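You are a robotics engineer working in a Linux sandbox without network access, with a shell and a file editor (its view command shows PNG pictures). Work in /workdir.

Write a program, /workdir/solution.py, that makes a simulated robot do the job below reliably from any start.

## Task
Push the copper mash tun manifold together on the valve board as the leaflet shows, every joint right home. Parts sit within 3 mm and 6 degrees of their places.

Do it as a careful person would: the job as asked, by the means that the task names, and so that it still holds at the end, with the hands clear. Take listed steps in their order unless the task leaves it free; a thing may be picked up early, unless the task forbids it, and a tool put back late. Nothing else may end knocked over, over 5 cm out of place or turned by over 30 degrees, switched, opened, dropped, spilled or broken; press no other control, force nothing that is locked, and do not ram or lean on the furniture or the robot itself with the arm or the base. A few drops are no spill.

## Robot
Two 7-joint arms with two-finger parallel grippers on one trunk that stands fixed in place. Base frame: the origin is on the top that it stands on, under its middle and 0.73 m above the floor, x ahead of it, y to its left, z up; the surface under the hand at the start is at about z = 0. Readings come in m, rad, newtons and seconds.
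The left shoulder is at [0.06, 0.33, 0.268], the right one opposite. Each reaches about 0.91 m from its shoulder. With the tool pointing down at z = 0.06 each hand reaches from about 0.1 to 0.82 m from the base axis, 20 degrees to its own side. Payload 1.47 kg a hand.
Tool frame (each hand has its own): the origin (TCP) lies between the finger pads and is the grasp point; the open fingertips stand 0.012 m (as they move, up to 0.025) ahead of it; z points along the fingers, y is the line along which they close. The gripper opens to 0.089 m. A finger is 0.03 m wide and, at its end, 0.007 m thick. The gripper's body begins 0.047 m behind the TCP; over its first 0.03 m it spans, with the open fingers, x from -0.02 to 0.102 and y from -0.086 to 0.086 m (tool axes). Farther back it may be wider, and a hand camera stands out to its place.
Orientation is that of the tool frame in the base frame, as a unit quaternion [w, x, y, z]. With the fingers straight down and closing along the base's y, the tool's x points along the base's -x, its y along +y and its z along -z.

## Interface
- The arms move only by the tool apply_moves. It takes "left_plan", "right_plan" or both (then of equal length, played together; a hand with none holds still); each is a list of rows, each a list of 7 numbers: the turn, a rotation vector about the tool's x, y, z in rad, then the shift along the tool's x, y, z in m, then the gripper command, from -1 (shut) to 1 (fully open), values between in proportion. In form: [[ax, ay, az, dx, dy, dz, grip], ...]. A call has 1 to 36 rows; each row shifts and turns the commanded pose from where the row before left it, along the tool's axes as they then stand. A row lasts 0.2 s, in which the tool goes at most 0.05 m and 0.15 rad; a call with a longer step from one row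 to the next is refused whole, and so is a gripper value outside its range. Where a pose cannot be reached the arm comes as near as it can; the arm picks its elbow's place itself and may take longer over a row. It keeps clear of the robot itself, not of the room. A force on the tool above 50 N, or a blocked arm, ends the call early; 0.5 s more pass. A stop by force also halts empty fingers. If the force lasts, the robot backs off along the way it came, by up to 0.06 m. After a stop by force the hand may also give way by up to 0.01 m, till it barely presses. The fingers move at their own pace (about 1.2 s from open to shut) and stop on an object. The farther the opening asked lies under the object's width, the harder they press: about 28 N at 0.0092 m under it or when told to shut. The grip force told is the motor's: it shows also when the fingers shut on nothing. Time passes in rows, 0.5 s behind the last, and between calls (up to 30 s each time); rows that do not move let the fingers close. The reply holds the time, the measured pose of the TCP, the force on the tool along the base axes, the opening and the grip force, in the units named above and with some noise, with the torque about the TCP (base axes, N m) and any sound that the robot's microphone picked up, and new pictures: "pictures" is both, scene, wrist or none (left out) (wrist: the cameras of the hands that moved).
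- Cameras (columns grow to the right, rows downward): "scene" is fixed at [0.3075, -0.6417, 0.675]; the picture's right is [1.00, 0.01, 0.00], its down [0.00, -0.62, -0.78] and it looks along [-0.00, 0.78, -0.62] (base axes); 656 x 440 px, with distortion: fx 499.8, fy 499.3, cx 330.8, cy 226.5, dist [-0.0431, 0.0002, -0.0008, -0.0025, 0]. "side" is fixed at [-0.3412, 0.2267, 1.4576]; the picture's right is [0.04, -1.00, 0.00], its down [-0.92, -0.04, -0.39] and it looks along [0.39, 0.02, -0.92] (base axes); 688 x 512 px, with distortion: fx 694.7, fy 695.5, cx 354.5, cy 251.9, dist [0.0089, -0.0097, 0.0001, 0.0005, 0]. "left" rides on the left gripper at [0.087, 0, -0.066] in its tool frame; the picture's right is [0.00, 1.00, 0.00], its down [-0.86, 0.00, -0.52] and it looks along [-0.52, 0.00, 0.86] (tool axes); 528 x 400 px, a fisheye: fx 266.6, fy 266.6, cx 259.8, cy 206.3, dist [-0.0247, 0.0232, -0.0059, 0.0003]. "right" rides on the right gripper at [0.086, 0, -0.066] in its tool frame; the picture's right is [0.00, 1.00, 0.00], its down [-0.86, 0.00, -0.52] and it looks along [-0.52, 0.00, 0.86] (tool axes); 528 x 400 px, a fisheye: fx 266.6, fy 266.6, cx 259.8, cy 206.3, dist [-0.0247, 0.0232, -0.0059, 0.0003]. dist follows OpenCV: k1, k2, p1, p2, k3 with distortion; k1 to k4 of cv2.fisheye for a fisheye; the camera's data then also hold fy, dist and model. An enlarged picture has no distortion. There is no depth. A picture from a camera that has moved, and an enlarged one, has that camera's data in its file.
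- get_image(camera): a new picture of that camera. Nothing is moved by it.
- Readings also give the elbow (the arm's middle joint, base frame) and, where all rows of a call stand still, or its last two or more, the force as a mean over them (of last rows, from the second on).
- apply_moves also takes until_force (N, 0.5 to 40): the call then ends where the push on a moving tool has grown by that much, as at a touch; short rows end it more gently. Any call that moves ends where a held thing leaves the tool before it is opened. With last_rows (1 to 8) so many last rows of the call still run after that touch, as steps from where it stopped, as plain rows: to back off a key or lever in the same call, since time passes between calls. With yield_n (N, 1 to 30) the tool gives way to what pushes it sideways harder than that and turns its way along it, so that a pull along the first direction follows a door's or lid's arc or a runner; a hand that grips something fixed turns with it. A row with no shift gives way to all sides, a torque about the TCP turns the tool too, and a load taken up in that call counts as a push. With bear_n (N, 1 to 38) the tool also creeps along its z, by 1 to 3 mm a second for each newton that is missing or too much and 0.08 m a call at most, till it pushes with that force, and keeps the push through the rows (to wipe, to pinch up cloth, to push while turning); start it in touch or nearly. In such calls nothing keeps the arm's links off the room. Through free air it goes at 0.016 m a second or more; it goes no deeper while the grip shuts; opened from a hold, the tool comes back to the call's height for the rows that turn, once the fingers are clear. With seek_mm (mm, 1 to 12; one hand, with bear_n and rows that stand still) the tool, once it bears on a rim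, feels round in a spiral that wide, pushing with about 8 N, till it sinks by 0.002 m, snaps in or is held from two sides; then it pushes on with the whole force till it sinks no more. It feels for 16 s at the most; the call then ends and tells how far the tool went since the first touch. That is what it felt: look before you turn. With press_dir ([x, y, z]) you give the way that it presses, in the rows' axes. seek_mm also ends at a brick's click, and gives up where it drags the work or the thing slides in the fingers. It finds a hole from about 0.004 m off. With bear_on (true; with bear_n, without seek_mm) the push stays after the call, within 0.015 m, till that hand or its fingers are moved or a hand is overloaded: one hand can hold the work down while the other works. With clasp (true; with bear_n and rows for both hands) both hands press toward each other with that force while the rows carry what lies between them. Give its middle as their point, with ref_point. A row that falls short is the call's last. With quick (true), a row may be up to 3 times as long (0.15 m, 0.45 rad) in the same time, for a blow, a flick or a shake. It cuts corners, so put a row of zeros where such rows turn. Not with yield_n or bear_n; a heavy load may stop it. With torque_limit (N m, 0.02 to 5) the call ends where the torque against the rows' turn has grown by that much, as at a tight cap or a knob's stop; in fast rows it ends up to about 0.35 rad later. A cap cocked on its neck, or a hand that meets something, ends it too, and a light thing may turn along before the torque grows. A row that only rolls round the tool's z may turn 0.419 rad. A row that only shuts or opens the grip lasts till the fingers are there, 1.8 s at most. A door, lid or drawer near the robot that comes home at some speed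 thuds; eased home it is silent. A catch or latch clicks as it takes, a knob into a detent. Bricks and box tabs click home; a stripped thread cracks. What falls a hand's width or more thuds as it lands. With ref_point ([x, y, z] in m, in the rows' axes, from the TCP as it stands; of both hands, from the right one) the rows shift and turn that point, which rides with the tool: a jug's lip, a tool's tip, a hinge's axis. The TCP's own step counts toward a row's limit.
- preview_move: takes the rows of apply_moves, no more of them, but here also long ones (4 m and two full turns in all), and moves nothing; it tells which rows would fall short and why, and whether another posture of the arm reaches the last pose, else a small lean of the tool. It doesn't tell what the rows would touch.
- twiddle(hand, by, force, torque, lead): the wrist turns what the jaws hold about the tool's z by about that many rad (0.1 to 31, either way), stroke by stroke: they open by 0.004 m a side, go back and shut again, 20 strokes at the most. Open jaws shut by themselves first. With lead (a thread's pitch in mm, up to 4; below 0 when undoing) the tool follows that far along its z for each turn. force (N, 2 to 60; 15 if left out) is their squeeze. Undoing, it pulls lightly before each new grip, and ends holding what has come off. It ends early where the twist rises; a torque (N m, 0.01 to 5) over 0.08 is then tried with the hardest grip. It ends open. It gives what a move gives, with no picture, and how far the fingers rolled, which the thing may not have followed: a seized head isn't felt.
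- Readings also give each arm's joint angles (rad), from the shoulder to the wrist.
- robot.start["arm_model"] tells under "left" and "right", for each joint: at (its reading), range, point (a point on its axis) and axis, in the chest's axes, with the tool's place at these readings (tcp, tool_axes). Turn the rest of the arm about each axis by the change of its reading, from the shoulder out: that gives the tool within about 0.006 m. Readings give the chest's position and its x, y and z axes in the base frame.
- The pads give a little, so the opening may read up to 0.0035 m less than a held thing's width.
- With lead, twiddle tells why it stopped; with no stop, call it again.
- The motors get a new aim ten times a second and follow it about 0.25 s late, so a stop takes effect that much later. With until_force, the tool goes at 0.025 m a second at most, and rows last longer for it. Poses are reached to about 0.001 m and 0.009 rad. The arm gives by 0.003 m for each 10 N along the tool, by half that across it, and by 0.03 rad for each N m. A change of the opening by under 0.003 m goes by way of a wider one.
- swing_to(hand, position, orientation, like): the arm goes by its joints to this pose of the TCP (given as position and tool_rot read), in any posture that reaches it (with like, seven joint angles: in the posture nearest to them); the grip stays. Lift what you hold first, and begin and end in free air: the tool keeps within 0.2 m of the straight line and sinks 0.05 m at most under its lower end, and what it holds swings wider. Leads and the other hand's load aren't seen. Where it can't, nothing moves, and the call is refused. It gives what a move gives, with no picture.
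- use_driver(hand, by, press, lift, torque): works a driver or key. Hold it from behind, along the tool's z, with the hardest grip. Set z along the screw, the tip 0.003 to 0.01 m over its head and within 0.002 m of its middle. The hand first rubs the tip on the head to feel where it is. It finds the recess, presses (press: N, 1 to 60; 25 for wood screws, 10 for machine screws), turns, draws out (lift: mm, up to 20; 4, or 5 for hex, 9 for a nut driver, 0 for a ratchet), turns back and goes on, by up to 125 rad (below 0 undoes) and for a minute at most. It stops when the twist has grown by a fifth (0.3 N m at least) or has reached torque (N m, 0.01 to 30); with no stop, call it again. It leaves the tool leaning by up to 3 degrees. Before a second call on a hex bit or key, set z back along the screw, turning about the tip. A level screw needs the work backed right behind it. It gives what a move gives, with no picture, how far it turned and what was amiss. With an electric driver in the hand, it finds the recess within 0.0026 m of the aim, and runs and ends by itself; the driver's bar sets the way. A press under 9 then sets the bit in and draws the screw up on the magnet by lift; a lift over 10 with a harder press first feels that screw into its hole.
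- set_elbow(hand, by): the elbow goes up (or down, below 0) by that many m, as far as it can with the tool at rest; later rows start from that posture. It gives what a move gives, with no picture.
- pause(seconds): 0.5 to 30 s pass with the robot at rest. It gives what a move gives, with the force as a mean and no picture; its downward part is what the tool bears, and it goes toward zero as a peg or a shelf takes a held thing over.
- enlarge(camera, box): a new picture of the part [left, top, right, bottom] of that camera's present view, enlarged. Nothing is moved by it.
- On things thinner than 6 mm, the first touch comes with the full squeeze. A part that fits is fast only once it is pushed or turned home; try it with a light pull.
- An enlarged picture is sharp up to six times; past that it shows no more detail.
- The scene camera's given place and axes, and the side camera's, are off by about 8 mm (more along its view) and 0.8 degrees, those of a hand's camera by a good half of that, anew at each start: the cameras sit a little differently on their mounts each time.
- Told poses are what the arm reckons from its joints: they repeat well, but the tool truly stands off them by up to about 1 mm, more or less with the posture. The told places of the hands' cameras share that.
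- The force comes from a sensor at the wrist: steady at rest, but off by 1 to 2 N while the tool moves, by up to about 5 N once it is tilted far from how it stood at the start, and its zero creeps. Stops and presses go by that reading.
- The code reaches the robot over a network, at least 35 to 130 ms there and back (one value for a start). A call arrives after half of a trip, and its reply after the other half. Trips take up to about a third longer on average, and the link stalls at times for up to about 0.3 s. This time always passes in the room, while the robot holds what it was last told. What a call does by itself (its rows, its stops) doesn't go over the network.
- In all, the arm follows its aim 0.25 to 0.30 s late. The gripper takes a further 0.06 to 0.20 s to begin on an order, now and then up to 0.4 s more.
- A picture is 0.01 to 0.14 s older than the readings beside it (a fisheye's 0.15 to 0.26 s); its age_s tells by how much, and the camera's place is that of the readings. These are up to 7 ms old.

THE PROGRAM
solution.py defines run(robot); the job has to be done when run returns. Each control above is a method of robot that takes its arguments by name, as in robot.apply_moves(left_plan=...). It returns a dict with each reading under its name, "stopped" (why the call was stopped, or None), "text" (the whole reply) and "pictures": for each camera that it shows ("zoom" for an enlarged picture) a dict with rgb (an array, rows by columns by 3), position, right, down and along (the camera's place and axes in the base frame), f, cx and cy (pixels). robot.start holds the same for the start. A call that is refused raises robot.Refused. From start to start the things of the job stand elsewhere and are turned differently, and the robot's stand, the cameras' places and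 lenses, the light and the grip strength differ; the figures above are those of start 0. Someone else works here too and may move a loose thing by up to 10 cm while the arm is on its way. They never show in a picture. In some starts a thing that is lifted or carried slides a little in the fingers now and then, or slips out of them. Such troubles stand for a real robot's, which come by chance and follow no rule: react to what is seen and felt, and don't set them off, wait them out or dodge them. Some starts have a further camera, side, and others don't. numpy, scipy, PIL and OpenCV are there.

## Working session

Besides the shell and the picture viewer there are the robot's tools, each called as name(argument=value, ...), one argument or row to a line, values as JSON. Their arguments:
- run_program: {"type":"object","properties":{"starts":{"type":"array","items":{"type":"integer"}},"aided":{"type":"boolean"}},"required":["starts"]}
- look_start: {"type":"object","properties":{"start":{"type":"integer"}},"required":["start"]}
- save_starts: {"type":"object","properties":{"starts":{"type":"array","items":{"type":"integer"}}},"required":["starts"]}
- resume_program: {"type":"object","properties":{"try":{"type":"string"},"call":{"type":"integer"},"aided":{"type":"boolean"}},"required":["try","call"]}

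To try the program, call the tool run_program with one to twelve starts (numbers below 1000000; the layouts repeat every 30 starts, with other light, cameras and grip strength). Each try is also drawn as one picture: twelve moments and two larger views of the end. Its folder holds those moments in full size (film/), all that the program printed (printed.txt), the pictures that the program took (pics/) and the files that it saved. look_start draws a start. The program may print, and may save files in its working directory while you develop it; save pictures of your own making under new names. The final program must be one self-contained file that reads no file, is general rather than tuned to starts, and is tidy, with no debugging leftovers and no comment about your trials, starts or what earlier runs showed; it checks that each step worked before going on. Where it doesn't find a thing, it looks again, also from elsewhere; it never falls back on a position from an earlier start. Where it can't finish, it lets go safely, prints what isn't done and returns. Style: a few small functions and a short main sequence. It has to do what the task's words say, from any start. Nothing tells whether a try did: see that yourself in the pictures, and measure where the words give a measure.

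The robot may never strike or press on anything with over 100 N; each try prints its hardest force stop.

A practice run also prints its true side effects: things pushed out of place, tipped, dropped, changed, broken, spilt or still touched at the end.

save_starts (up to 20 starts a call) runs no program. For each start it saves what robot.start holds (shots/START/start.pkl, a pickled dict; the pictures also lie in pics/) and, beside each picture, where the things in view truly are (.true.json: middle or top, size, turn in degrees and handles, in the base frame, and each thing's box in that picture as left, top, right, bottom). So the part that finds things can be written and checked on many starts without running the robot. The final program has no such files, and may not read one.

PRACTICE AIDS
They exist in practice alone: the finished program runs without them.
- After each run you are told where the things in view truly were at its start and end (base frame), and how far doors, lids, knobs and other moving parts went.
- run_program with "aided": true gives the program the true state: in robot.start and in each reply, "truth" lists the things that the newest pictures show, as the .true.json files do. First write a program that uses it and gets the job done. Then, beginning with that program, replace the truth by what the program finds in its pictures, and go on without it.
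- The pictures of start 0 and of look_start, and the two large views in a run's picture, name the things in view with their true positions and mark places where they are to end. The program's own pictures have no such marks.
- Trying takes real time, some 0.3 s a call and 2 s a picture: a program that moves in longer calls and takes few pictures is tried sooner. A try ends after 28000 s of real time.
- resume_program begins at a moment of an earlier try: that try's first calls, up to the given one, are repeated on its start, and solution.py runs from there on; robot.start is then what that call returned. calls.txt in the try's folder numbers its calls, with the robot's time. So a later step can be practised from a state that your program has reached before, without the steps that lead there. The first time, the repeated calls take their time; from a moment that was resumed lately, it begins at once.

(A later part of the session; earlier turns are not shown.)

run_program(
  starts=[0],
  aided=true,
)

```text
start 0: the program ran to its end; ended at 1 s after 8 calls; force stops 0; side effects: none; picture: runs/002_start0/film.png
truly, at the start (base frame, m): valve board middle [0.346, 0.245, 0.028], turned -90.0 degrees; drilled pipe middle [0.402, 0.748, 0.011], turned 76.0 degrees; stop end middle [0.515, 0.548, 0.014], turned -62.0 degrees; drilled pipe middle [0.388, 0.605, 0.02], turned -90.0 degrees; stop end middle [0.133, 0.502, 0.014], turned -32.0 degrees; drilled pipe middle [0.388, 0.553, 0.02], turned -90.0 degrees; stop end middle [0.25, 0.733, 0.014], turned 50.0 degrees; drilled pipe middle [0.173, 0.55, 0.011], turned 167.0 degrees; stop end middle [0.204, 0.661, 0.014], turned 33.0 degrees; copper tee middle [0.347, 0.012, 0.023], turned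 -173.0 degrees; short pipe middle [0.374, -0.128, 0.02], turned 80.0 degrees; copper tee middle [0.144, -0.183, 0.014], turned 18.0 degrees; short pipe middle [0.124, 0.176, 0.011], turned 151.0 degrees; copper tee middle [0.143, 0.03, 0.014], turned -76.0 degrees; short pipe middle [0.51, -0.086, 0.011], turned -7.0 degrees; copper elbow middle [0.346, -0.208, 0.017], turned -125.0 degrees
truly, at the end (base frame, m): valve board middle [0.346, 0.245, 0.028], turned -90.0 degrees; drilled pipe middle [0.402, 0.748, 0.011], turned 76.0 degrees; stop end middle [0.515, 0.548, 0.014], turned -62.0 degrees; drilled pipe middle [0.388, 0.605, 0.02], turned -90.0 degrees; stop end middle [0.133, 0.502, 0.014], turned -32.0 degrees; drilled pipe middle [0.388, 0.553, 0.02], turned -90.0 degrees; stop end middle [0.25, 0.733, 0.014], turned 50.0 degrees; drilled pipe middle [0.173, 0.55, 0.011], turned 167.0 degrees; stop end middle [0.204, 0.661, 0.014], turned 33.0 degrees; copper tee middle [0.347, 0.012, 0.023], turned -173.0 degrees; short pipe middle [0.374, -0.128, 0.02], turned 80.0 degrees; copper tee middle [0.144, -0.183, 0.014], turned 18.0 degrees; short pipe middle [0.124, 0.176, 0.011], turned 151.0 degrees; copper tee middle [0.143, 0.03, 0.014], turned -76.0 degrees; short pipe middle [0.51, -0.086, 0.011], turned -7.0 degrees; copper elbow middle [0.346, -0.208, 0.017], turned -125.0 degrees
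.0, "tilt": 0, "foot_top_z": [0.0, 0.027]}, {"name": "drilled pipe", "centre": [0.388, 0.605, 0.02], "size": [0.022, 0.15, 0.022], "yaw": -90.0, "tilt": 4, "foot_top_z": [0.008, 0.032]}, {"name": "stop end", "centre": [0.133, 0.502, 0.014], "size": [0.027, 0.022, 0.027], "yaw": -32.0, "tilt": 0, "foot_top_z": [0.0, 0.027]}, {"name": "drilled pipe", "centre": [0.388, 0.553, 0.02], "size": [0.022, 0.15, 0.022], "yaw": -90.0, "tilt": 4, "foot_top_z": [0.008, 0.032]}, {"name": "stop end", "centre": [0.25, 0.733, 0.014], "size": [0.027, 0.022, 0.027], "yaw": 50.0, "tilt": 0, "foot_top_z": [0.0, 0.027]}, {"name": "drilled pipe", "centre": [0.173, 0.55, 0.011], "size": [0.022, 0.15, 0.022], "yaw": 167.0, "tilt": 94, "foot_top_z": [-0.001, 0.023]}, {"name": "stop end", "centre": [0.204, 0.661, 0.014], "size": [0.027, 0.022, 0.027], "yaw": 33.0, "tilt": 0, "foot_top_z": [0.0, 0.027]}, {"name": "copper tee", "centre": [0.347, 0.012, 0.023], "size": [0.062, 0.045, 0.027], "yaw": -173.0, "tilt": 0, "foot_top_z": [0.009, 0.036]}, {"name": "short pipe", "centre": [0.374, -0.128, 0.02], "size": [0.046, 0.022, 0.022], "yaw": 80.0, "tilt": 11, "foot_top_z": [0.007, 0.033]}, {"name": "copper tee", "centre": [0.144, -0.183, 0.014], "size": [0.062, 0.045, 0.027], "yaw": 18.0, "tilt": 0, "foot_top_z": [0.0, 0.027]}, {"name": "short pipe", "centre": [0.124, 0.176, 0.011], "size": [0.046, 0.022, 0.022], "yaw": 151.0, "tilt": 0, "foot_top_z": [0.0, 0.022]}, {"name": "copper tee", "centre": [0.143, 0.03, 0.014], "size": [0.062, 0.045, 0.027], "yaw": -76.0, "tilt": 0, "foot_top_z": [0.0, 0.027]}, {"name": "short pipe", "centre": [0.51, -0.086, 0.011], "size": [0.046, 0.022, 0.022], "yaw": -7.0, "tilt": 0, "foot_top_z": [0.0, 0.022]}, {"name": "copper elbow", "centre": [0.346, -0.208, 0.017], "size":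 [0.045, 0.045, 0.027], "yaw": -125.0, "tilt": 132, "foot_top_z": [-0.015, 0.049]}]
['Refused', 'start']
3.36 times; it has an f, cx and cy of its own
{'position': array([-0.3412,  0.2267,  1.4576]), 'right': array([ 0.0404, -0.9992,  0.    ]), 'down': array([-0.9207, -0.0373, -0.3884]), 'along': array([ 0.3881,  0.0157, -0.9215]), 'f': 2332.1, 'cx': 417.8, 'cy': 813.9, 'age_s': 0.094} (510, 688, 3)
{'position': array([0.285 , 0.5067, 0.4191]), 'right': array([-8.e-04,  1.e+00,  8.e-04]), 'down': array([8.56e-01, 3.00e-04, 5.17e-01]), 'along': array([ 0.517,  0.001, -0.856]), 'f': 355.4, 'cx': 511.4, 'cy': 55.7, 'age_s': 0.188} (528, 528, 3)
3.47 times; it has an f, cx and cy of its own
```

```bash
cd /workdir; ls -R runs; cat runs/002_start0/calls.txt
```

```text
runs:
002_start0

runs/002_start0:
calls.txt
film
film.png
pics
printed.txt
solution.py

runs/002_start0/film:
00_0s.png
01_0s.png
02_0s.png
03_0s.png
04_0s.png
05_0s.png
06_1s.png
07_1s.png
08_1s.png
09_1s.png
10_1s.png
11_1s.png

runs/002_start0/pics:
000_left.json
000_left.png
000_right.json
000_right.png
000_scene.json
000_scene.png
000_side.json
000_side.png
001_zoom.json
001_zoom.png
002_zoom.json
002_zoom.png
003_zoom.json
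003_zoom.png
004_zoom.json
004_zoom.png
005_zoom.json
005_zoom.png
006_zoom.json
006_zoom.png
007_zoom.json
007_zoom.png
008_zoom.json
008_zoom.png
1 0.1 s enlarge
2 0.1 s enlarge
3 0.2 s enlarge
4 0.3 s enlarge
5 0.4 s enlarge
6 0.4 s enlarge
7 0.5 s enlarge
8 0.6 s enlarge
```

```bash
cd /workdir; python3 -c "
import cv2,numpy as np
ims=[cv2.imread(f'runs/002_start0/pics/00{s}_zoom.png') for s in range(2,6)]
cv2.imwrite('/tmp/a.png',np.vstack([np.hstack(ims[:2]),np.hstack(ims[2:])]))
ims=[cv2.imread(f'runs/002_start0/pics/00{s}_zoom.png') for s in range(6,9)]
cv2.imwrite('/tmp/b.png',np.hstack(ims))
"
```

```text
(no output)
```

View /tmp/a.png

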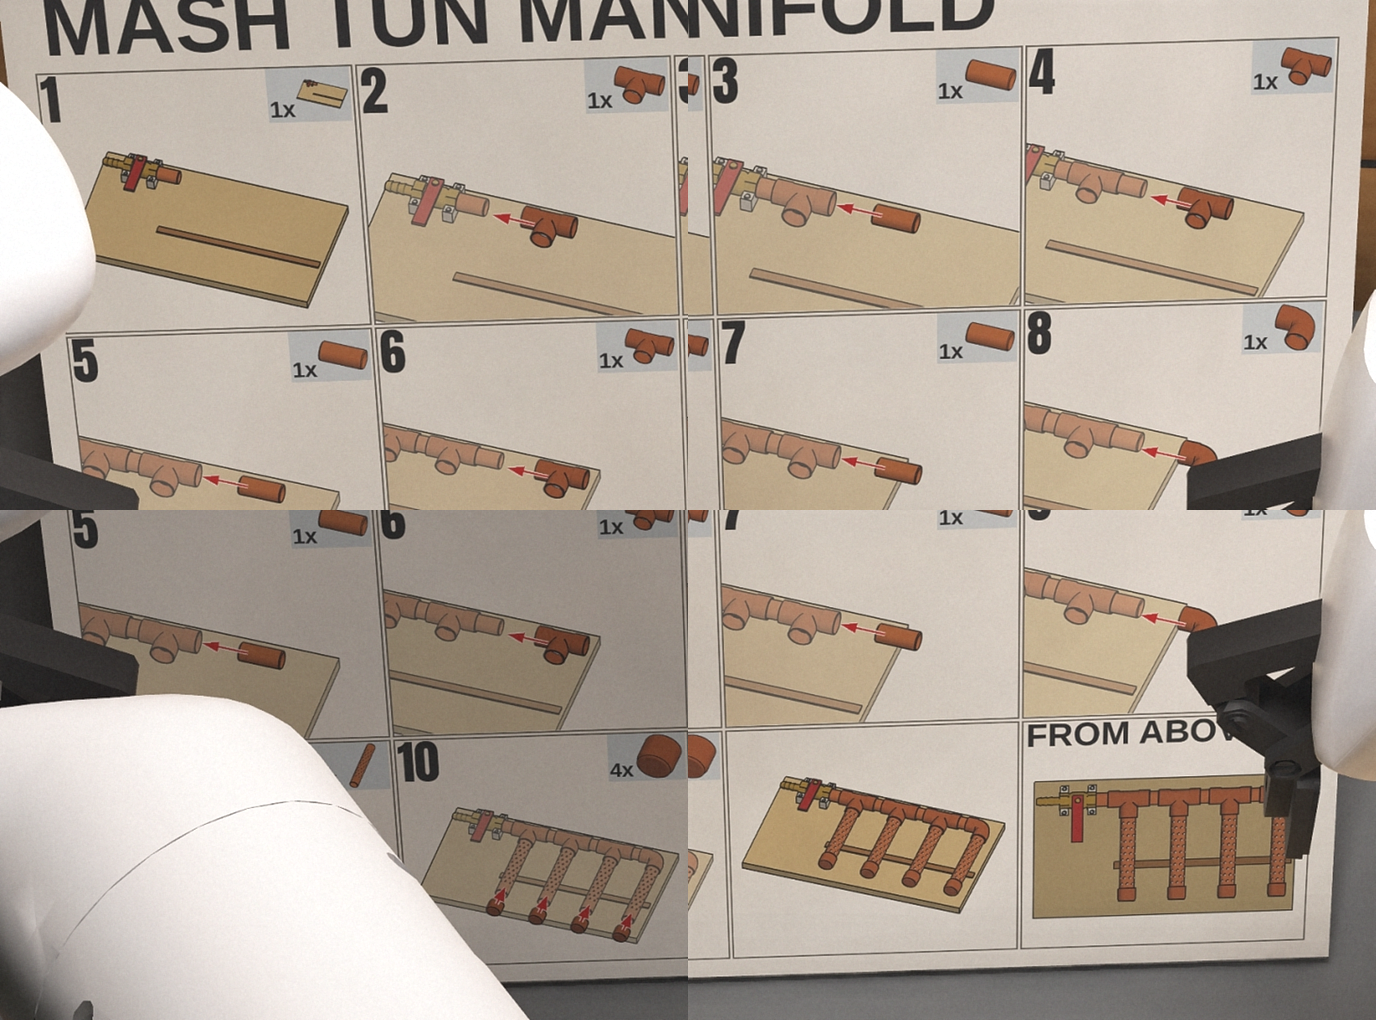

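View /tmp/b.png

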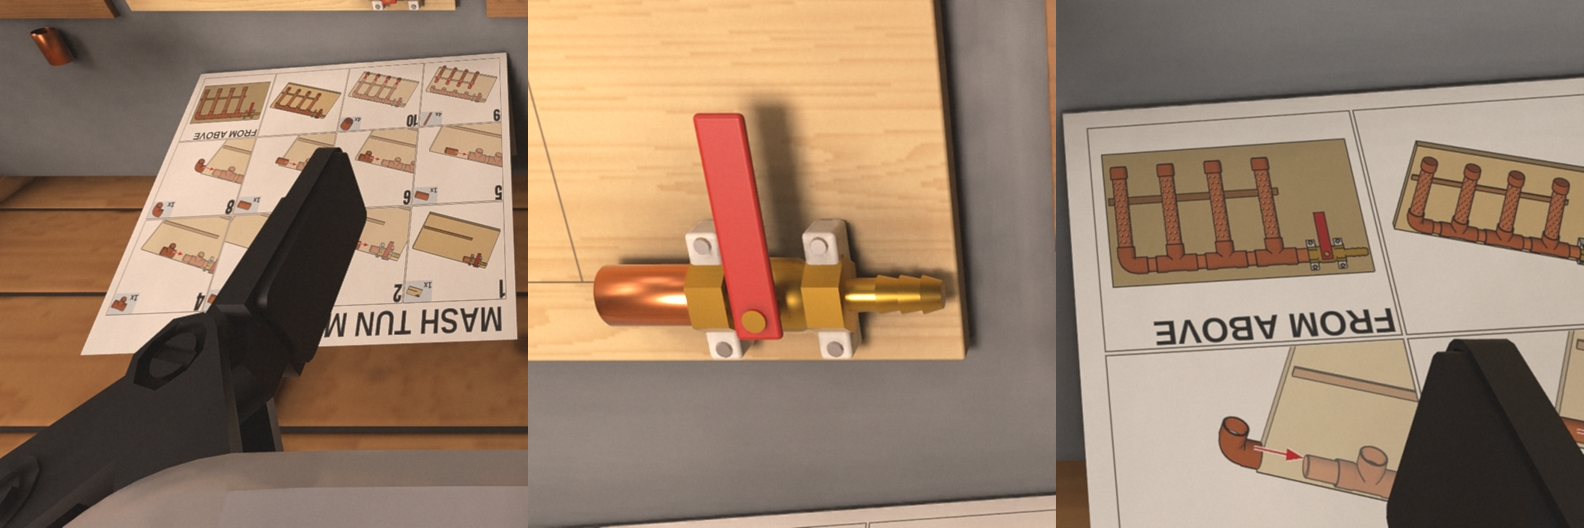

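View /workdir/runs/002_start0/film.png

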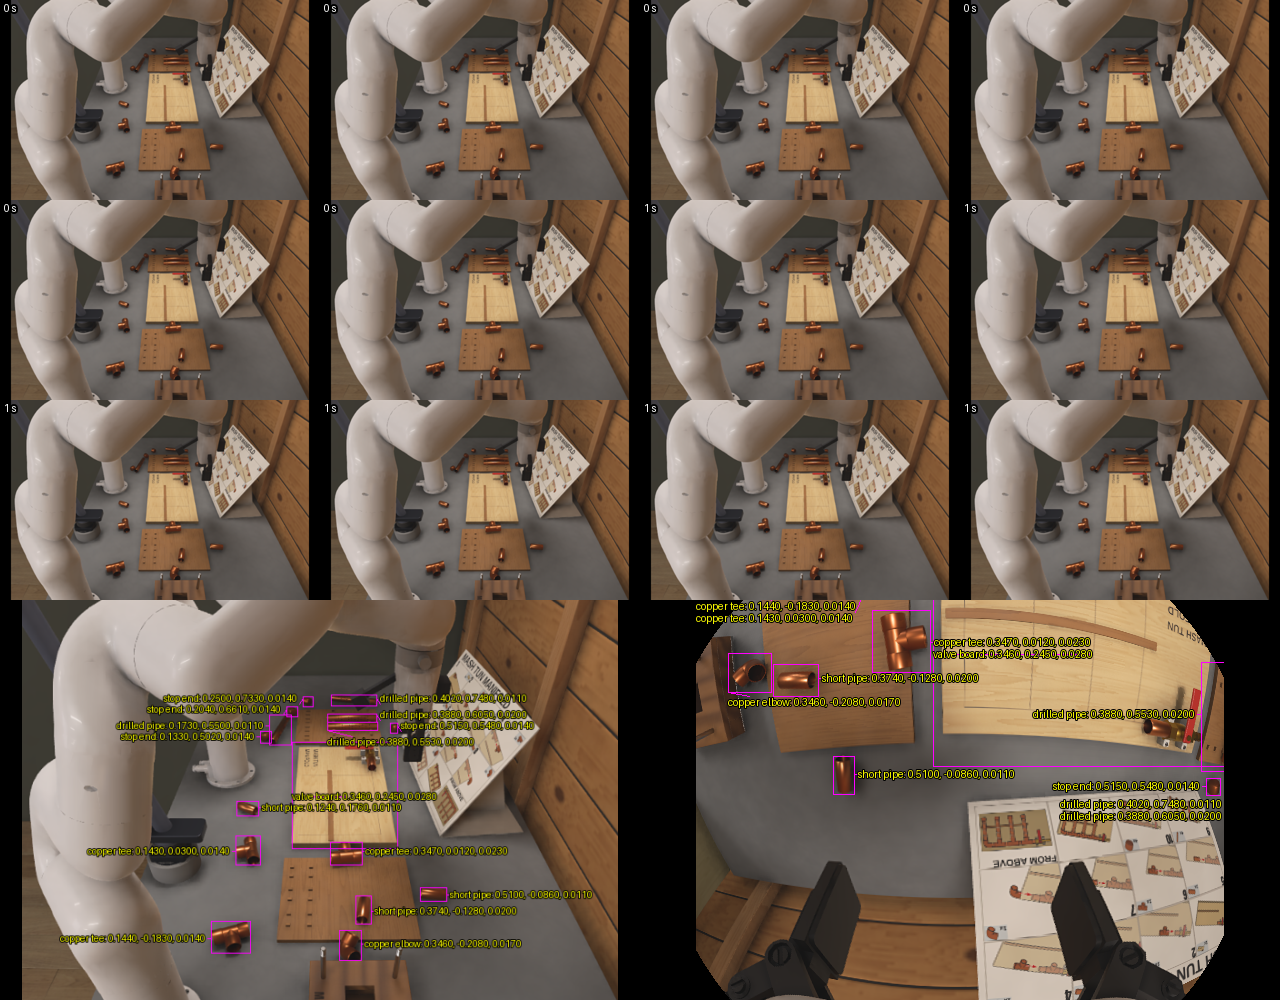

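```bash
cd /workdir; python3 -c "
import json,glob,pickle
for s in range(20):
    th={}
    for f in glob.glob(f'shots/{s}/pics/*.true.json'):
        for t in json.load(open(f))['things']:
            th[(t['name'],tuple(t['centre']))]=t
    st=pickle.load(open(f'shots/{s}/start.pkl','rb'))
    print('---',s,len(th), st['left_position'], st['right_position'], st['left_tool_rot'], st['right_tool_rot'], st['left_joint angles'], st['right_joint angles'], st['chest position'], st['arm_model']['left']['point'][0],st['arm_model']['right']['point'][0])
    print('     scene',st['pictures']['scene']['position'], 'side',st['pictures']['side']['position'], [ (k,v['rgb'].shape,v['f'],v['model']) for k,v in st['pictures'].items()])
    for k in sorted(th):
        t=th[k]
        if t['name']=='valve board' or (t['tilt']>5 and 'pipe' not in t['name']): print('  ',t['name'],t['centre'],t['size'],t['yaw'],t['tilt'],t['foot_top_z'])
"
python3 -c "
import cv2,numpy as np
for cam in ['side','scene']:
  for g in range(0,20,6):
    ims=[cv2.imread(f'shots/{min(s,19)}/pics/000_{cam}.png') for s in range(g,g+6)]
    ims=[cv2.resize(i,(660,460)) for i in ims]
    cv2.imwrite(f'/tmp/m_{cam}_{g}.png',np.vstack([np.hstack(ims[:3]),np.hstack(ims[3:])]))
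"
```

```text
--- 0 16 [0.3709, 0.5067, 0.3515] [0.4582, 0.0661, 0.2545] [-0.001, 0.0, 1.0, 0.0] [0.0, 0.0, 1.0, 0.0] [-0.864, -0.422, 0.271, 2.08, 0.11, 1.471, 2.515] [0.719, 0.297, 0.073, 1.587, -0.023, 1.258, -2.344] [-0.0001, 0.0001, 0.2681] [0.06, 0.33, 0.0] [0.06, -0.33, 0.0]
     scene [ 0.3075 -0.6417  0.675 ] side [-0.3412  0.2267  1.4576] [('scene', (440, 656, 3), 499.8, 'radial'), ('right', (400, 528, 3), 266.6, 'fisheye'), ('left', (400, 528, 3), 266.6, 'fisheye'), ('side', (512, 688, 3), 694.7, 'radial')]
   copper elbow [0.346, -0.208, 0.017] [0.045, 0.045, 0.027] -125.0 132 [-0.015, 0.049]
   valve board [0.346, 0.245, 0.028] [0.39, 0.224, 0.057] -90.0 0 [0.0, 0.057]
--- 1 16 [0.4096, 0.493, 0.3157] [0.454, 0.091, 0.2486] [0.001, 0.001, 1.0, 0.001] [0.0, 0.0, 1.0, 0.0] [-0.754, -0.332, 0.269, 2.112, 0.089, 1.349, 2.621] [0.75, 0.354, 0.084, 1.524, -0.031, 1.264, -2.304] [-0.0, 0.0, 0.2681] [0.06, 0.33, 0.0] [0.06, -0.33, 0.0]
     scene [0.3898 0.3754 1.2085] side [-0.2987 -0.2425  0.8467] [('scene', (440, 656, 3), 430.3, 'radial'), ('right', (400, 528, 3), 266.6, 'fisheye'), ('left', (400, 528, 3), 266.6, 'fisheye'), ('side', (512, 688, 3), 478.3, 'radial')]
   valve board [0.346, 0.345, 0.028] [0.39, 0.224, 0.057] -90.0 0 [0.0, 0.057]
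--- 2 16 [0.0683, 0.7303, 0.3515] [0.4589, 0.0594, 0.2757] [0.0, 0.0, 1.0, 0.0] [0.0, 0.0, 1.0, 0.0] [-1.51, -0.262, -0.035, 1.958, -0.009, 1.445, 1.6] [0.695, 0.278, 0.093, 1.553, -0.026, 1.312, -2.351] [-0.0001, -0.0003, 0.268] [0.06, 0.33, 0.0] [0.06, -0.33, 0.0]
     scene [-0.5963 -0.3752  1.0422] side [ 0.1921 -0.6443  0.3906] [('scene', (440, 656, 3), 578.1, 'radial'), ('right', (400, 528, 3), 266.6, 'fisheye'), ('left', (400, 528, 3), 266.6, 'fisheye'), ('side', (512, 688, 3), 664.2, 'radial')]
   stop end [0.198, 0.612, 0.014] [0.027, 0.022, 0.027] -93.0 90 [0.0, 0.027]
   valve board [0.35, 0.346, 0.028] [0.39, 0.224, 0.057] -90.0 0 [0.0, 0.057]
--- 3 16 [0.4087, 0.2172, 0.2659] [0.4459, -0.1218, 0.2708] [0.0, 0.0, 1.0, 0.0] [0.0, 0.0, 1.0, 0.0] [0.649, -0.389, -0.291, 2.299, -0.117, 1.22, -2.723] [0.737, -0.131, -0.229, 2.058, -0.031, 1.213, -2.621] [-0.0001, 0.0001, 0.268] [0.06, 0.33, 0.0] [0.06, -0.33, 0.0]
     scene [ 0.219  -0.815   0.6808] side [-0.0086 -0.0736  1.1645] [('scene', (440, 656, 3), 460.5, 'radial'), ('right', (400, 528, 3), 266.6, 'fisheye'), ('left', (400, 528, 3), 266.6, 'fisheye'), ('side', (512, 688, 3), 609.7, 'radial')]
   copper elbow [0.207, -0.199, 0.019] [0.045, 0.045, 0.027] -81.0 16 [-0.001, 0.039]
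   valve board [0.345, 0.052, 0.028] [0.39, 0.224, 0.057] -89.0 0 [0.0, 0.057]
--- 4 16 [0.3662, 0.1386, 0.3502] [0.366, -0.1379, 0.3493] [0.0, 0.0, 1.0, 0.0] [0.0, -0.001, 1.0, 0.0] [1.07, -0.435, -0.396, 2.073, -0.164, 1.473, -2.419] [1.037, -0.428, -0.37, 2.077, -0.152, 1.47, -2.431] [0.0001, -0.0, 0.2679] [0.06, 0.33, 0.0] [0.06, -0.33, 0.0]
     scene [0.6386 0.6721 0.9453] side [-0.2137 -0.4711  0.9459] [('scene', (440, 656, 3), 416.9, 'radial'), ('right', (400, 528, 3), 266.6, 'fisheye'), ('left', (400, 528, 3), 266.6, 'fisheye'), ('side', (512, 688, 3), 558.6, 'radial')]
   valve board [0.346, 0.045, 0.028] [0.39, 0.224, 0.057] -90.0 0 [0.0, 0.057]
--- 5 16 [0.366, 0.5258, 0.3518] [0.5005, 0.0011, 0.2625] [0.0, 0.0, 1.0, 0.0] [0.0, 0.001, 1.0, 0.0] [-0.963, -0.41, 0.311, 2.065, 0.122, 1.47, 2.45] [0.342, 0.271, 0.353, 1.618, -0.098, 1.271, -2.429] [0.0001, 0.0, 0.268] [0.06, 0.33, 0.0] [0.06, -0.33, 0.0]
     scene [0.5646 0.8295 0.9605] side [-0.2062  0.5894  1.4168] [('scene', (440, 656, 3), 391.4, 'radial'), ('right', (400, 528, 3), 266.6, 'fisheye'), ('left', (400, 528, 3), 266.6, 'fisheye'), ('side', (512, 688, 3), 694.7, 'radial')]
   valve board [0.332, 0.254, 0.028] [0.39, 0.224, 0.057] -90.0 0 [0.0, 0.057]
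--- 6 16 [0.4622, -0.0196, 0.3217] [0.3706, -0.5282, 0.3523] [0.0, 0.0, 1.0, 0.0] [0.001, 0.0, 1.0, -0.001] [0.595, 0.19, 0.138, 1.541, -0.026, 1.412, -2.409] [-0.991, -0.398, 0.335, 2.051, 0.129, 1.468, 2.447] [0.0, 0.0002, 0.268] [0.06, 0.33, 0.0] [0.06, -0.33, 0.0]
     scene [ 0.5114 -0.7867  1.0007] side [-0.4454 -0.9524  0.5438] [('scene', (440, 656, 3), 397.5, 'radial'), ('right', (400, 528, 3), 266.6, 'fisheye'), ('left', (400, 528, 3), 266.6, 'fisheye'), ('side', (512, 688, 3), 680.9, 'radial')]
   valve board [0.328, -0.263, 0.028] [0.39, 0.224, 0.057] -93.0 0 [0.0, 0.057]
--- 7 16 [0.3689, 0.1315, 0.3368] [0.3546, -0.1665, 0.329] [0.0, 0.0, 1.0, 0.0] [0.0, 0.0, 1.0, 0.0] [1.066, -0.415, -0.396, 2.1, -0.159, 1.431, -2.417] [1.08, -0.545, -0.431, 2.201, -0.22, 1.447, -2.409] [0.0001, -0.0, 0.2677] [0.06, 0.33, 0.0] [0.06, -0.33, 0.0]
     scene [ 0.5668 -0.6159  0.8573] side [-0.0926 -0.0304  1.1026] [('scene', (440, 656, 3), 423.3, 'radial'), ('right', (400, 528, 3), 266.6, 'fisheye'), ('left', (400, 528, 3), 266.6, 'fisheye'), ('side', (512, 688, 3), 584.5, 'radial')]
   copper tee [0.491, -0.255, 0.019] [0.062, 0.045, 0.027] 9.0 11 [-0.001, 0.038]
   stop end [0.193, 0.401, 0.014] [0.027, 0.022, 0.027] -79.0 90 [0.0, 0.027]
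   valve board [0.341, 0.051, 0.028] [0.39, 0.224, 0.057] -91.0 0 [0.0, 0.057]
--- 8 16 [0.4622, -0.0247, 0.3098] [0.4034, -0.4976, 0.2641] [0.0, 0.0, 1.0, 0.0] [0.0, 0.0, 1.0, 0.001] [0.546, 0.202, 0.202, 1.56, -0.04, 1.382, -2.391] [-1.211, -0.41, 0.654, 2.25, 0.26, 1.236, 2.456] [0.0001, -0.0, 0.2681] [0.06, 0.33, 0.0] [0.06, -0.33, 0.0]
     scene [ 0.638  -1.1881  1.0627] side [-0.0979 -1.137   0.4986] [('scene', (440, 656, 3), 550.6, 'radial'), ('right', (400, 528, 3), 266.6, 'fisheye'), ('left', (400, 528, 3), 266.6, 'fisheye'), ('side', (512, 688, 3), 602.0, 'radial')]
   valve board [0.355, -0.27, 0.028] [0.39, 0.224, 0.057] 89.0 0 [0.0, 0.057]
--- 9 16 [0.4614, 0.2157, 0.2639] [0.4506, -0.1058, 0.2542] [0.0, -0.001, 1.0, 0.001] [0.0, 0.0, 1.0, 0.0] [1.477, -0.431, -1.037, 2.129, -0.389, 1.267, -2.536] [0.524, -0.08, -0.002, 2.054, 0.0, 1.168, -2.62] [0.0, 0.0002, 0.2678] [0.06, 0.33, 0.0] [0.06, -0.33, 0.0]
     scene [ 0.3757 -0.7458  0.7525] side [0.0391 0.085  1.1664] [('scene', (440, 656, 3), 500.6, 'radial'), ('right', (400, 528, 3), 266.6, 'fisheye'), ('left', (400, 528, 3), 266.6, 'fisheye'), ('side', (512, 688, 3), 626.8, 'radial')]
   valve board [0.337, 0.054, 0.028] [0.39, 0.224, 0.057] -90.0 0 [0.0, 0.057]
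--- 10 16 [0.42, 0.1937, 0.2662] [0.3672, -0.1365, 0.3069] [0.0, 0.0, 1.0, 0.0] [-0.001, 0.001, 1.0, 0.0] [0.667, -0.321, -0.271, 2.244, -0.089, 1.208, -2.702] [0.953, -0.419, -0.323, 2.197, -0.131, 1.346, -2.454] [-0.0002, -0.0001, 0.2679] [0.06, 0.33, 0.0] [0.06, -0.33, 0.0]
     scene [-0.0979  0.0172  0.7759] side [ 0.4058 -0.7841  0.5692] [('scene', (440, 656, 3), 337.3, 'radial'), ('right', (400, 528, 3), 266.6, 'fisheye'), ('left', (400, 528, 3), 266.6, 'fisheye'), ('side', (512, 688, 3), 580.2, 'radial')]
   copper tee [0.421, -0.275, 0.02] [0.062, 0.045, 0.027] -3.0 12 [0.0, 0.04]
   valve board [0.296, 0.045, 0.028] [0.39, 0.224, 0.057] -90.0 0 [0.0, 0.057]
--- 11 16 [0.4721, 0.4162, 0.2545] [0.3891, -0.0459, 0.3288] [0.002, 0.001, 1.0, 0.002] [0.0, 0.0, 1.0, 0.0] [-0.623, -0.197, 0.389, 2.159, 0.079, 1.162, 2.868] [0.642, -0.152, 0.065, 1.916, 0.01, 1.377, -2.438] [-0.0, -0.0001, 0.2681] [0.06, 0.33, 0.0] [0.06, -0.33, 0.0]
     scene [ 0.4842 -1.0245  1.4675] side [ 0.1229 -0.7469  0.5188] [('scene', (440, 656, 3), 578.1, 'radial'), ('right', (400, 528, 3), 266.6, 'fisheye'), ('left', (400, 528, 3), 266.6, 'fisheye'), ('side', (512, 688, 3), 550.0, 'radial')]
   copper elbow [0.26, -0.324, 0.014] [0.045, 0.045, 0.027] 150.0 180 [0.0, 0.027]
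   valve board [0.351, 0.158, 0.028] [0.39, 0.224, 0.057] -87.0 0 [0.0, 0.057]
--- 12 16 [0.0681, 0.73, 0.3517] [0.4619, 0.0256, 0.259] [0.0, 0.0, 1.0, -0.001] [0.0, 0.0, 1.0, 0.0] [-1.513, -0.262, -0.031, 1.958, -0.007, 1.447, 1.599] [0.595, 0.208, 0.145, 1.696, -0.031, 1.239, -2.395] [-0.0, 0.0002, 0.2678] [0.06, 0.33, 0.0] [0.06, -0.33, 0.0]
     scene [-0.1082  0.4281  1.4823] side [ 0.2515 -0.685   0.5115] [('scene', (440, 656, 3), 578.1, 'radial'), ('right', (400, 528, 3), 266.6, 'fisheye'), ('left', (400, 528, 3), 266.6, 'fisheye'), ('side', (512, 688, 3), 590.1, 'radial')]
   copper tee [0.486, -0.164, 0.02] [0.062, 0.045, 0.027] -30.0 11 [-0.001, 0.04]
   valve board [0.342, 0.248, 0.028] [0.39, 0.224, 0.057] -88.0 0 [0.0, 0.057]
--- 13 16 [0.3903, -0.0348, 0.2769] [0.3869, -0.5108, 0.3492] [0.0, -0.001, 1.0, 0.001] [0.0, 0.0, 1.0, 0.0] [0.756, 0.049, 0.082, 1.843, -0.005, 1.251, -2.302] [-1.107, -0.408, 0.476, 2.042, 0.185, 1.468, 2.457] [0.0001, -0.0001, 0.2679] [0.06, 0.33, 0.0] [0.06, -0.33, 0.0]
     scene [ 0.609  -0.9345  0.7509] side [-0.0446 -1.0898  0.5033] [('scene', (440, 656, 3), 431.7, 'radial'), ('right', (400, 528, 3), 266.6, 'fisheye'), ('left', (400, 528, 3), 266.6, 'fisheye'), ('side', (512, 688, 3), 611.4, 'radial')]
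   valve board [0.349, -0.167, 0.028] [0.39, 0.224, 0.057] -92.0 0 [0.0, 0.057]
--- 14 16 [0.0685, 0.7305, 0.2743] [0.4632, 0.0025, 0.3415] [0.0, 0.0, 1.0, 0.0] [0.0, 0.0, 1.0, 0.0] [-1.517, -0.258, -0.03, 2.176, -0.009, 1.223, 1.599] [0.536, 0.159, 0.173, 1.525, -0.028, 1.461, -2.431] [-0.0001, -0.0001, 0.2681] [0.06, 0.33, 0.0] [0.06, -0.33, 0.0]
     scene [-0.0976  0.0328  0.7812] side [ 0.3485 -0.5604  0.5198] [('scene', (440, 656, 3), 288.4, 'radial'), ('right', (400, 528, 3), 266.6, 'fisheye'), ('left', (400, 528, 3), 266.6, 'fisheye'), ('side', (512, 688, 3), 566.4, 'radial')]
   valve board [0.35, 0.349, 0.028] [0.39, 0.224, 0.057] -90.0 0 [0.0, 0.057]
--- 15 16 [0.3883, -0.0535, 0.3081] [0.4242, -0.5064, 0.2578] [0.0, -0.001, 1.0, -0.001] [0.0, 0.0, 1.0, 0.001] [0.787, 0.086, 0.08, 1.709, -0.007, 1.346, -2.272] [-1.278, -0.326, 0.738, 2.194, 0.234, 1.203, 2.491] [-0.0, -0.0001, 0.2681] [0.06, 0.33, 0.0] [0.06, -0.33, 0.0]
     scene [-0.361  -0.916   1.1062] side [ 0.2756 -1.1198  0.4056] [('scene', (440, 656, 3), 578.1, 'radial'), ('right', (400, 528, 3), 266.6, 'fisheye'), ('left', (400, 528, 3), 266.6, 'fisheye'), ('side', (512, 688, 3), 638.0, 'radial')]
   copper tee [0.198, -0.512, 0.017] [0.062, 0.045, 0.027] 56.0 15 [-0.002, 0.035]
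   copper tee [0.48, -0.461, 0.021] [0.062, 0.045, 0.027] -117.0 16 [-0.002, 0.043]
   valve board [0.338, -0.145, 0.028] [0.39, 0.224, 0.057] -89.0 0 [0.0, 0.057]
--- 16 16 [0.4576, 0.4443, 0.2738] [0.3899, -0.037, 0.29] [0.001, -0.001, 1.0, 0.0] [0.001, 0.0, 1.0, 0.0] [-1.173, -0.318, 0.792, 2.129, 0.237, 1.246, 2.662] [0.639, -0.127, 0.084, 2.002, 0.01, 1.265, -2.424] [0.0001, -0.0, 0.2679] [0.06, 0.33, 0.0] [0.06, -0.33, 0.0]
     scene [ 0.6293 -0.4316  0.9321] side [-0.0084  0.2704  1.2078] [('scene', (440, 656, 3), 398.5, 'radial'), ('right', (400, 528, 3), 266.6, 'fisheye'), ('left', (400, 528, 3), 266.6, 'fisheye'), ('side', (512, 688, 3), 541.2, 'radial')]
   copper elbow [0.492, -0.254, 0.018] [0.045, 0.045, 0.027] 174.0 90 [-0.012, 0.049]
   stop end [0.223, 0.62, 0.011] [0.027, 0.022, 0.027] -167.0 90 [0.0, 0.022]
   valve board [0.346, 0.156, 0.028] [0.39, 0.224, 0.057] -94.0 0 [0.0, 0.057]
--- 17 16 [0.4388, 0.1477, 0.2425] [0.3934, -0.2447, 0.3252] [0.0, 0.0, 1.0, 0.0] [0.001, 0.001, 1.0, 0.0] [0.689, -0.178, -0.227, 2.185, -0.044, 1.129, -2.656] [1.306, -0.705, -0.745, 2.175, -0.456, 1.529, -2.428] [0.0001, 0.0, 0.2679] [0.06, 0.33, 0.0] [0.06, -0.33, 0.0]
     scene [-0.1851 -0.3983  0.9468] side [ 0.4761 -0.9114  0.3643] [('scene', (440, 656, 3), 578.1, 'radial'), ('right', (400, 528, 3), 266.6, 'fisheye'), ('left', (400, 528, 3), 266.6, 'fisheye'), ('side', (512, 688, 3), 694.7, 'radial')]
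   valve board [0.35, 0.049, 0.028] [0.39, 0.224, 0.057] -89.0 0 [0.0, 0.057]
--- 18 16 [0.4243, 0.4812, 0.2824] [0.3905, -0.0338, 0.3232] [0.001, -0.002, 1.0, 0.0] [0.001, 0.0, 1.0, -0.001] [-0.724, -0.297, 0.293, 2.175, 0.091, 1.251, 2.672] [0.653, -0.122, 0.075, 1.901, 0.007, 1.361, -2.417] [0.0, 0.0001, 0.2679] [0.06, 0.33, 0.0] [0.06, -0.33, 0.0]
     scene [-0.0992  0.0281  0.778 ] side [ 0.3504 -0.8225  0.36  ] [('scene', (440, 656, 3), 285.1, 'radial'), ('right', (400, 528, 3), 266.6, 'fisheye'), ('left', (400, 528, 3), 266.6, 'fisheye'), ('side', (512, 688, 3), 662.3, 'radial')]
   valve board [0.346, 0.145, 0.028] [0.39, 0.224, 0.057] -90.0 0 [0.0, 0.057]
--- 19 16 [0.3787, 0.5172, 0.3101] [0.456, 0.078, 0.2853] [0.001, 0.001, 1.0, 0.001] [0.0, 0.0, 1.0, 0.0] [-0.728, -0.379, 0.164, 2.176, 0.061, 1.339, 2.552] [0.719, 0.319, 0.099, 1.47, -0.031, 1.354, -2.321] [-0.0001, -0.0001, 0.2681] [0.06, 0.33, 0.0] [0.06, -0.33, 0.0]
     scene [-0.1028  0.0367  0.7789] side [ 0.3666 -0.6006  0.499 ] [('scene', (440, 656, 3), 284.2, 'radial'), ('right', (400, 528, 3), 266.6, 'fisheye'), ('left', (400, 528, 3), 266.6, 'fisheye'), ('side', (512, 688, 3), 523.9, 'radial')]
   valve board [0.346, 0.245, 0.028] [0.39, 0.224, 0.057] -90.0 0 [0.0, 0.057]
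```

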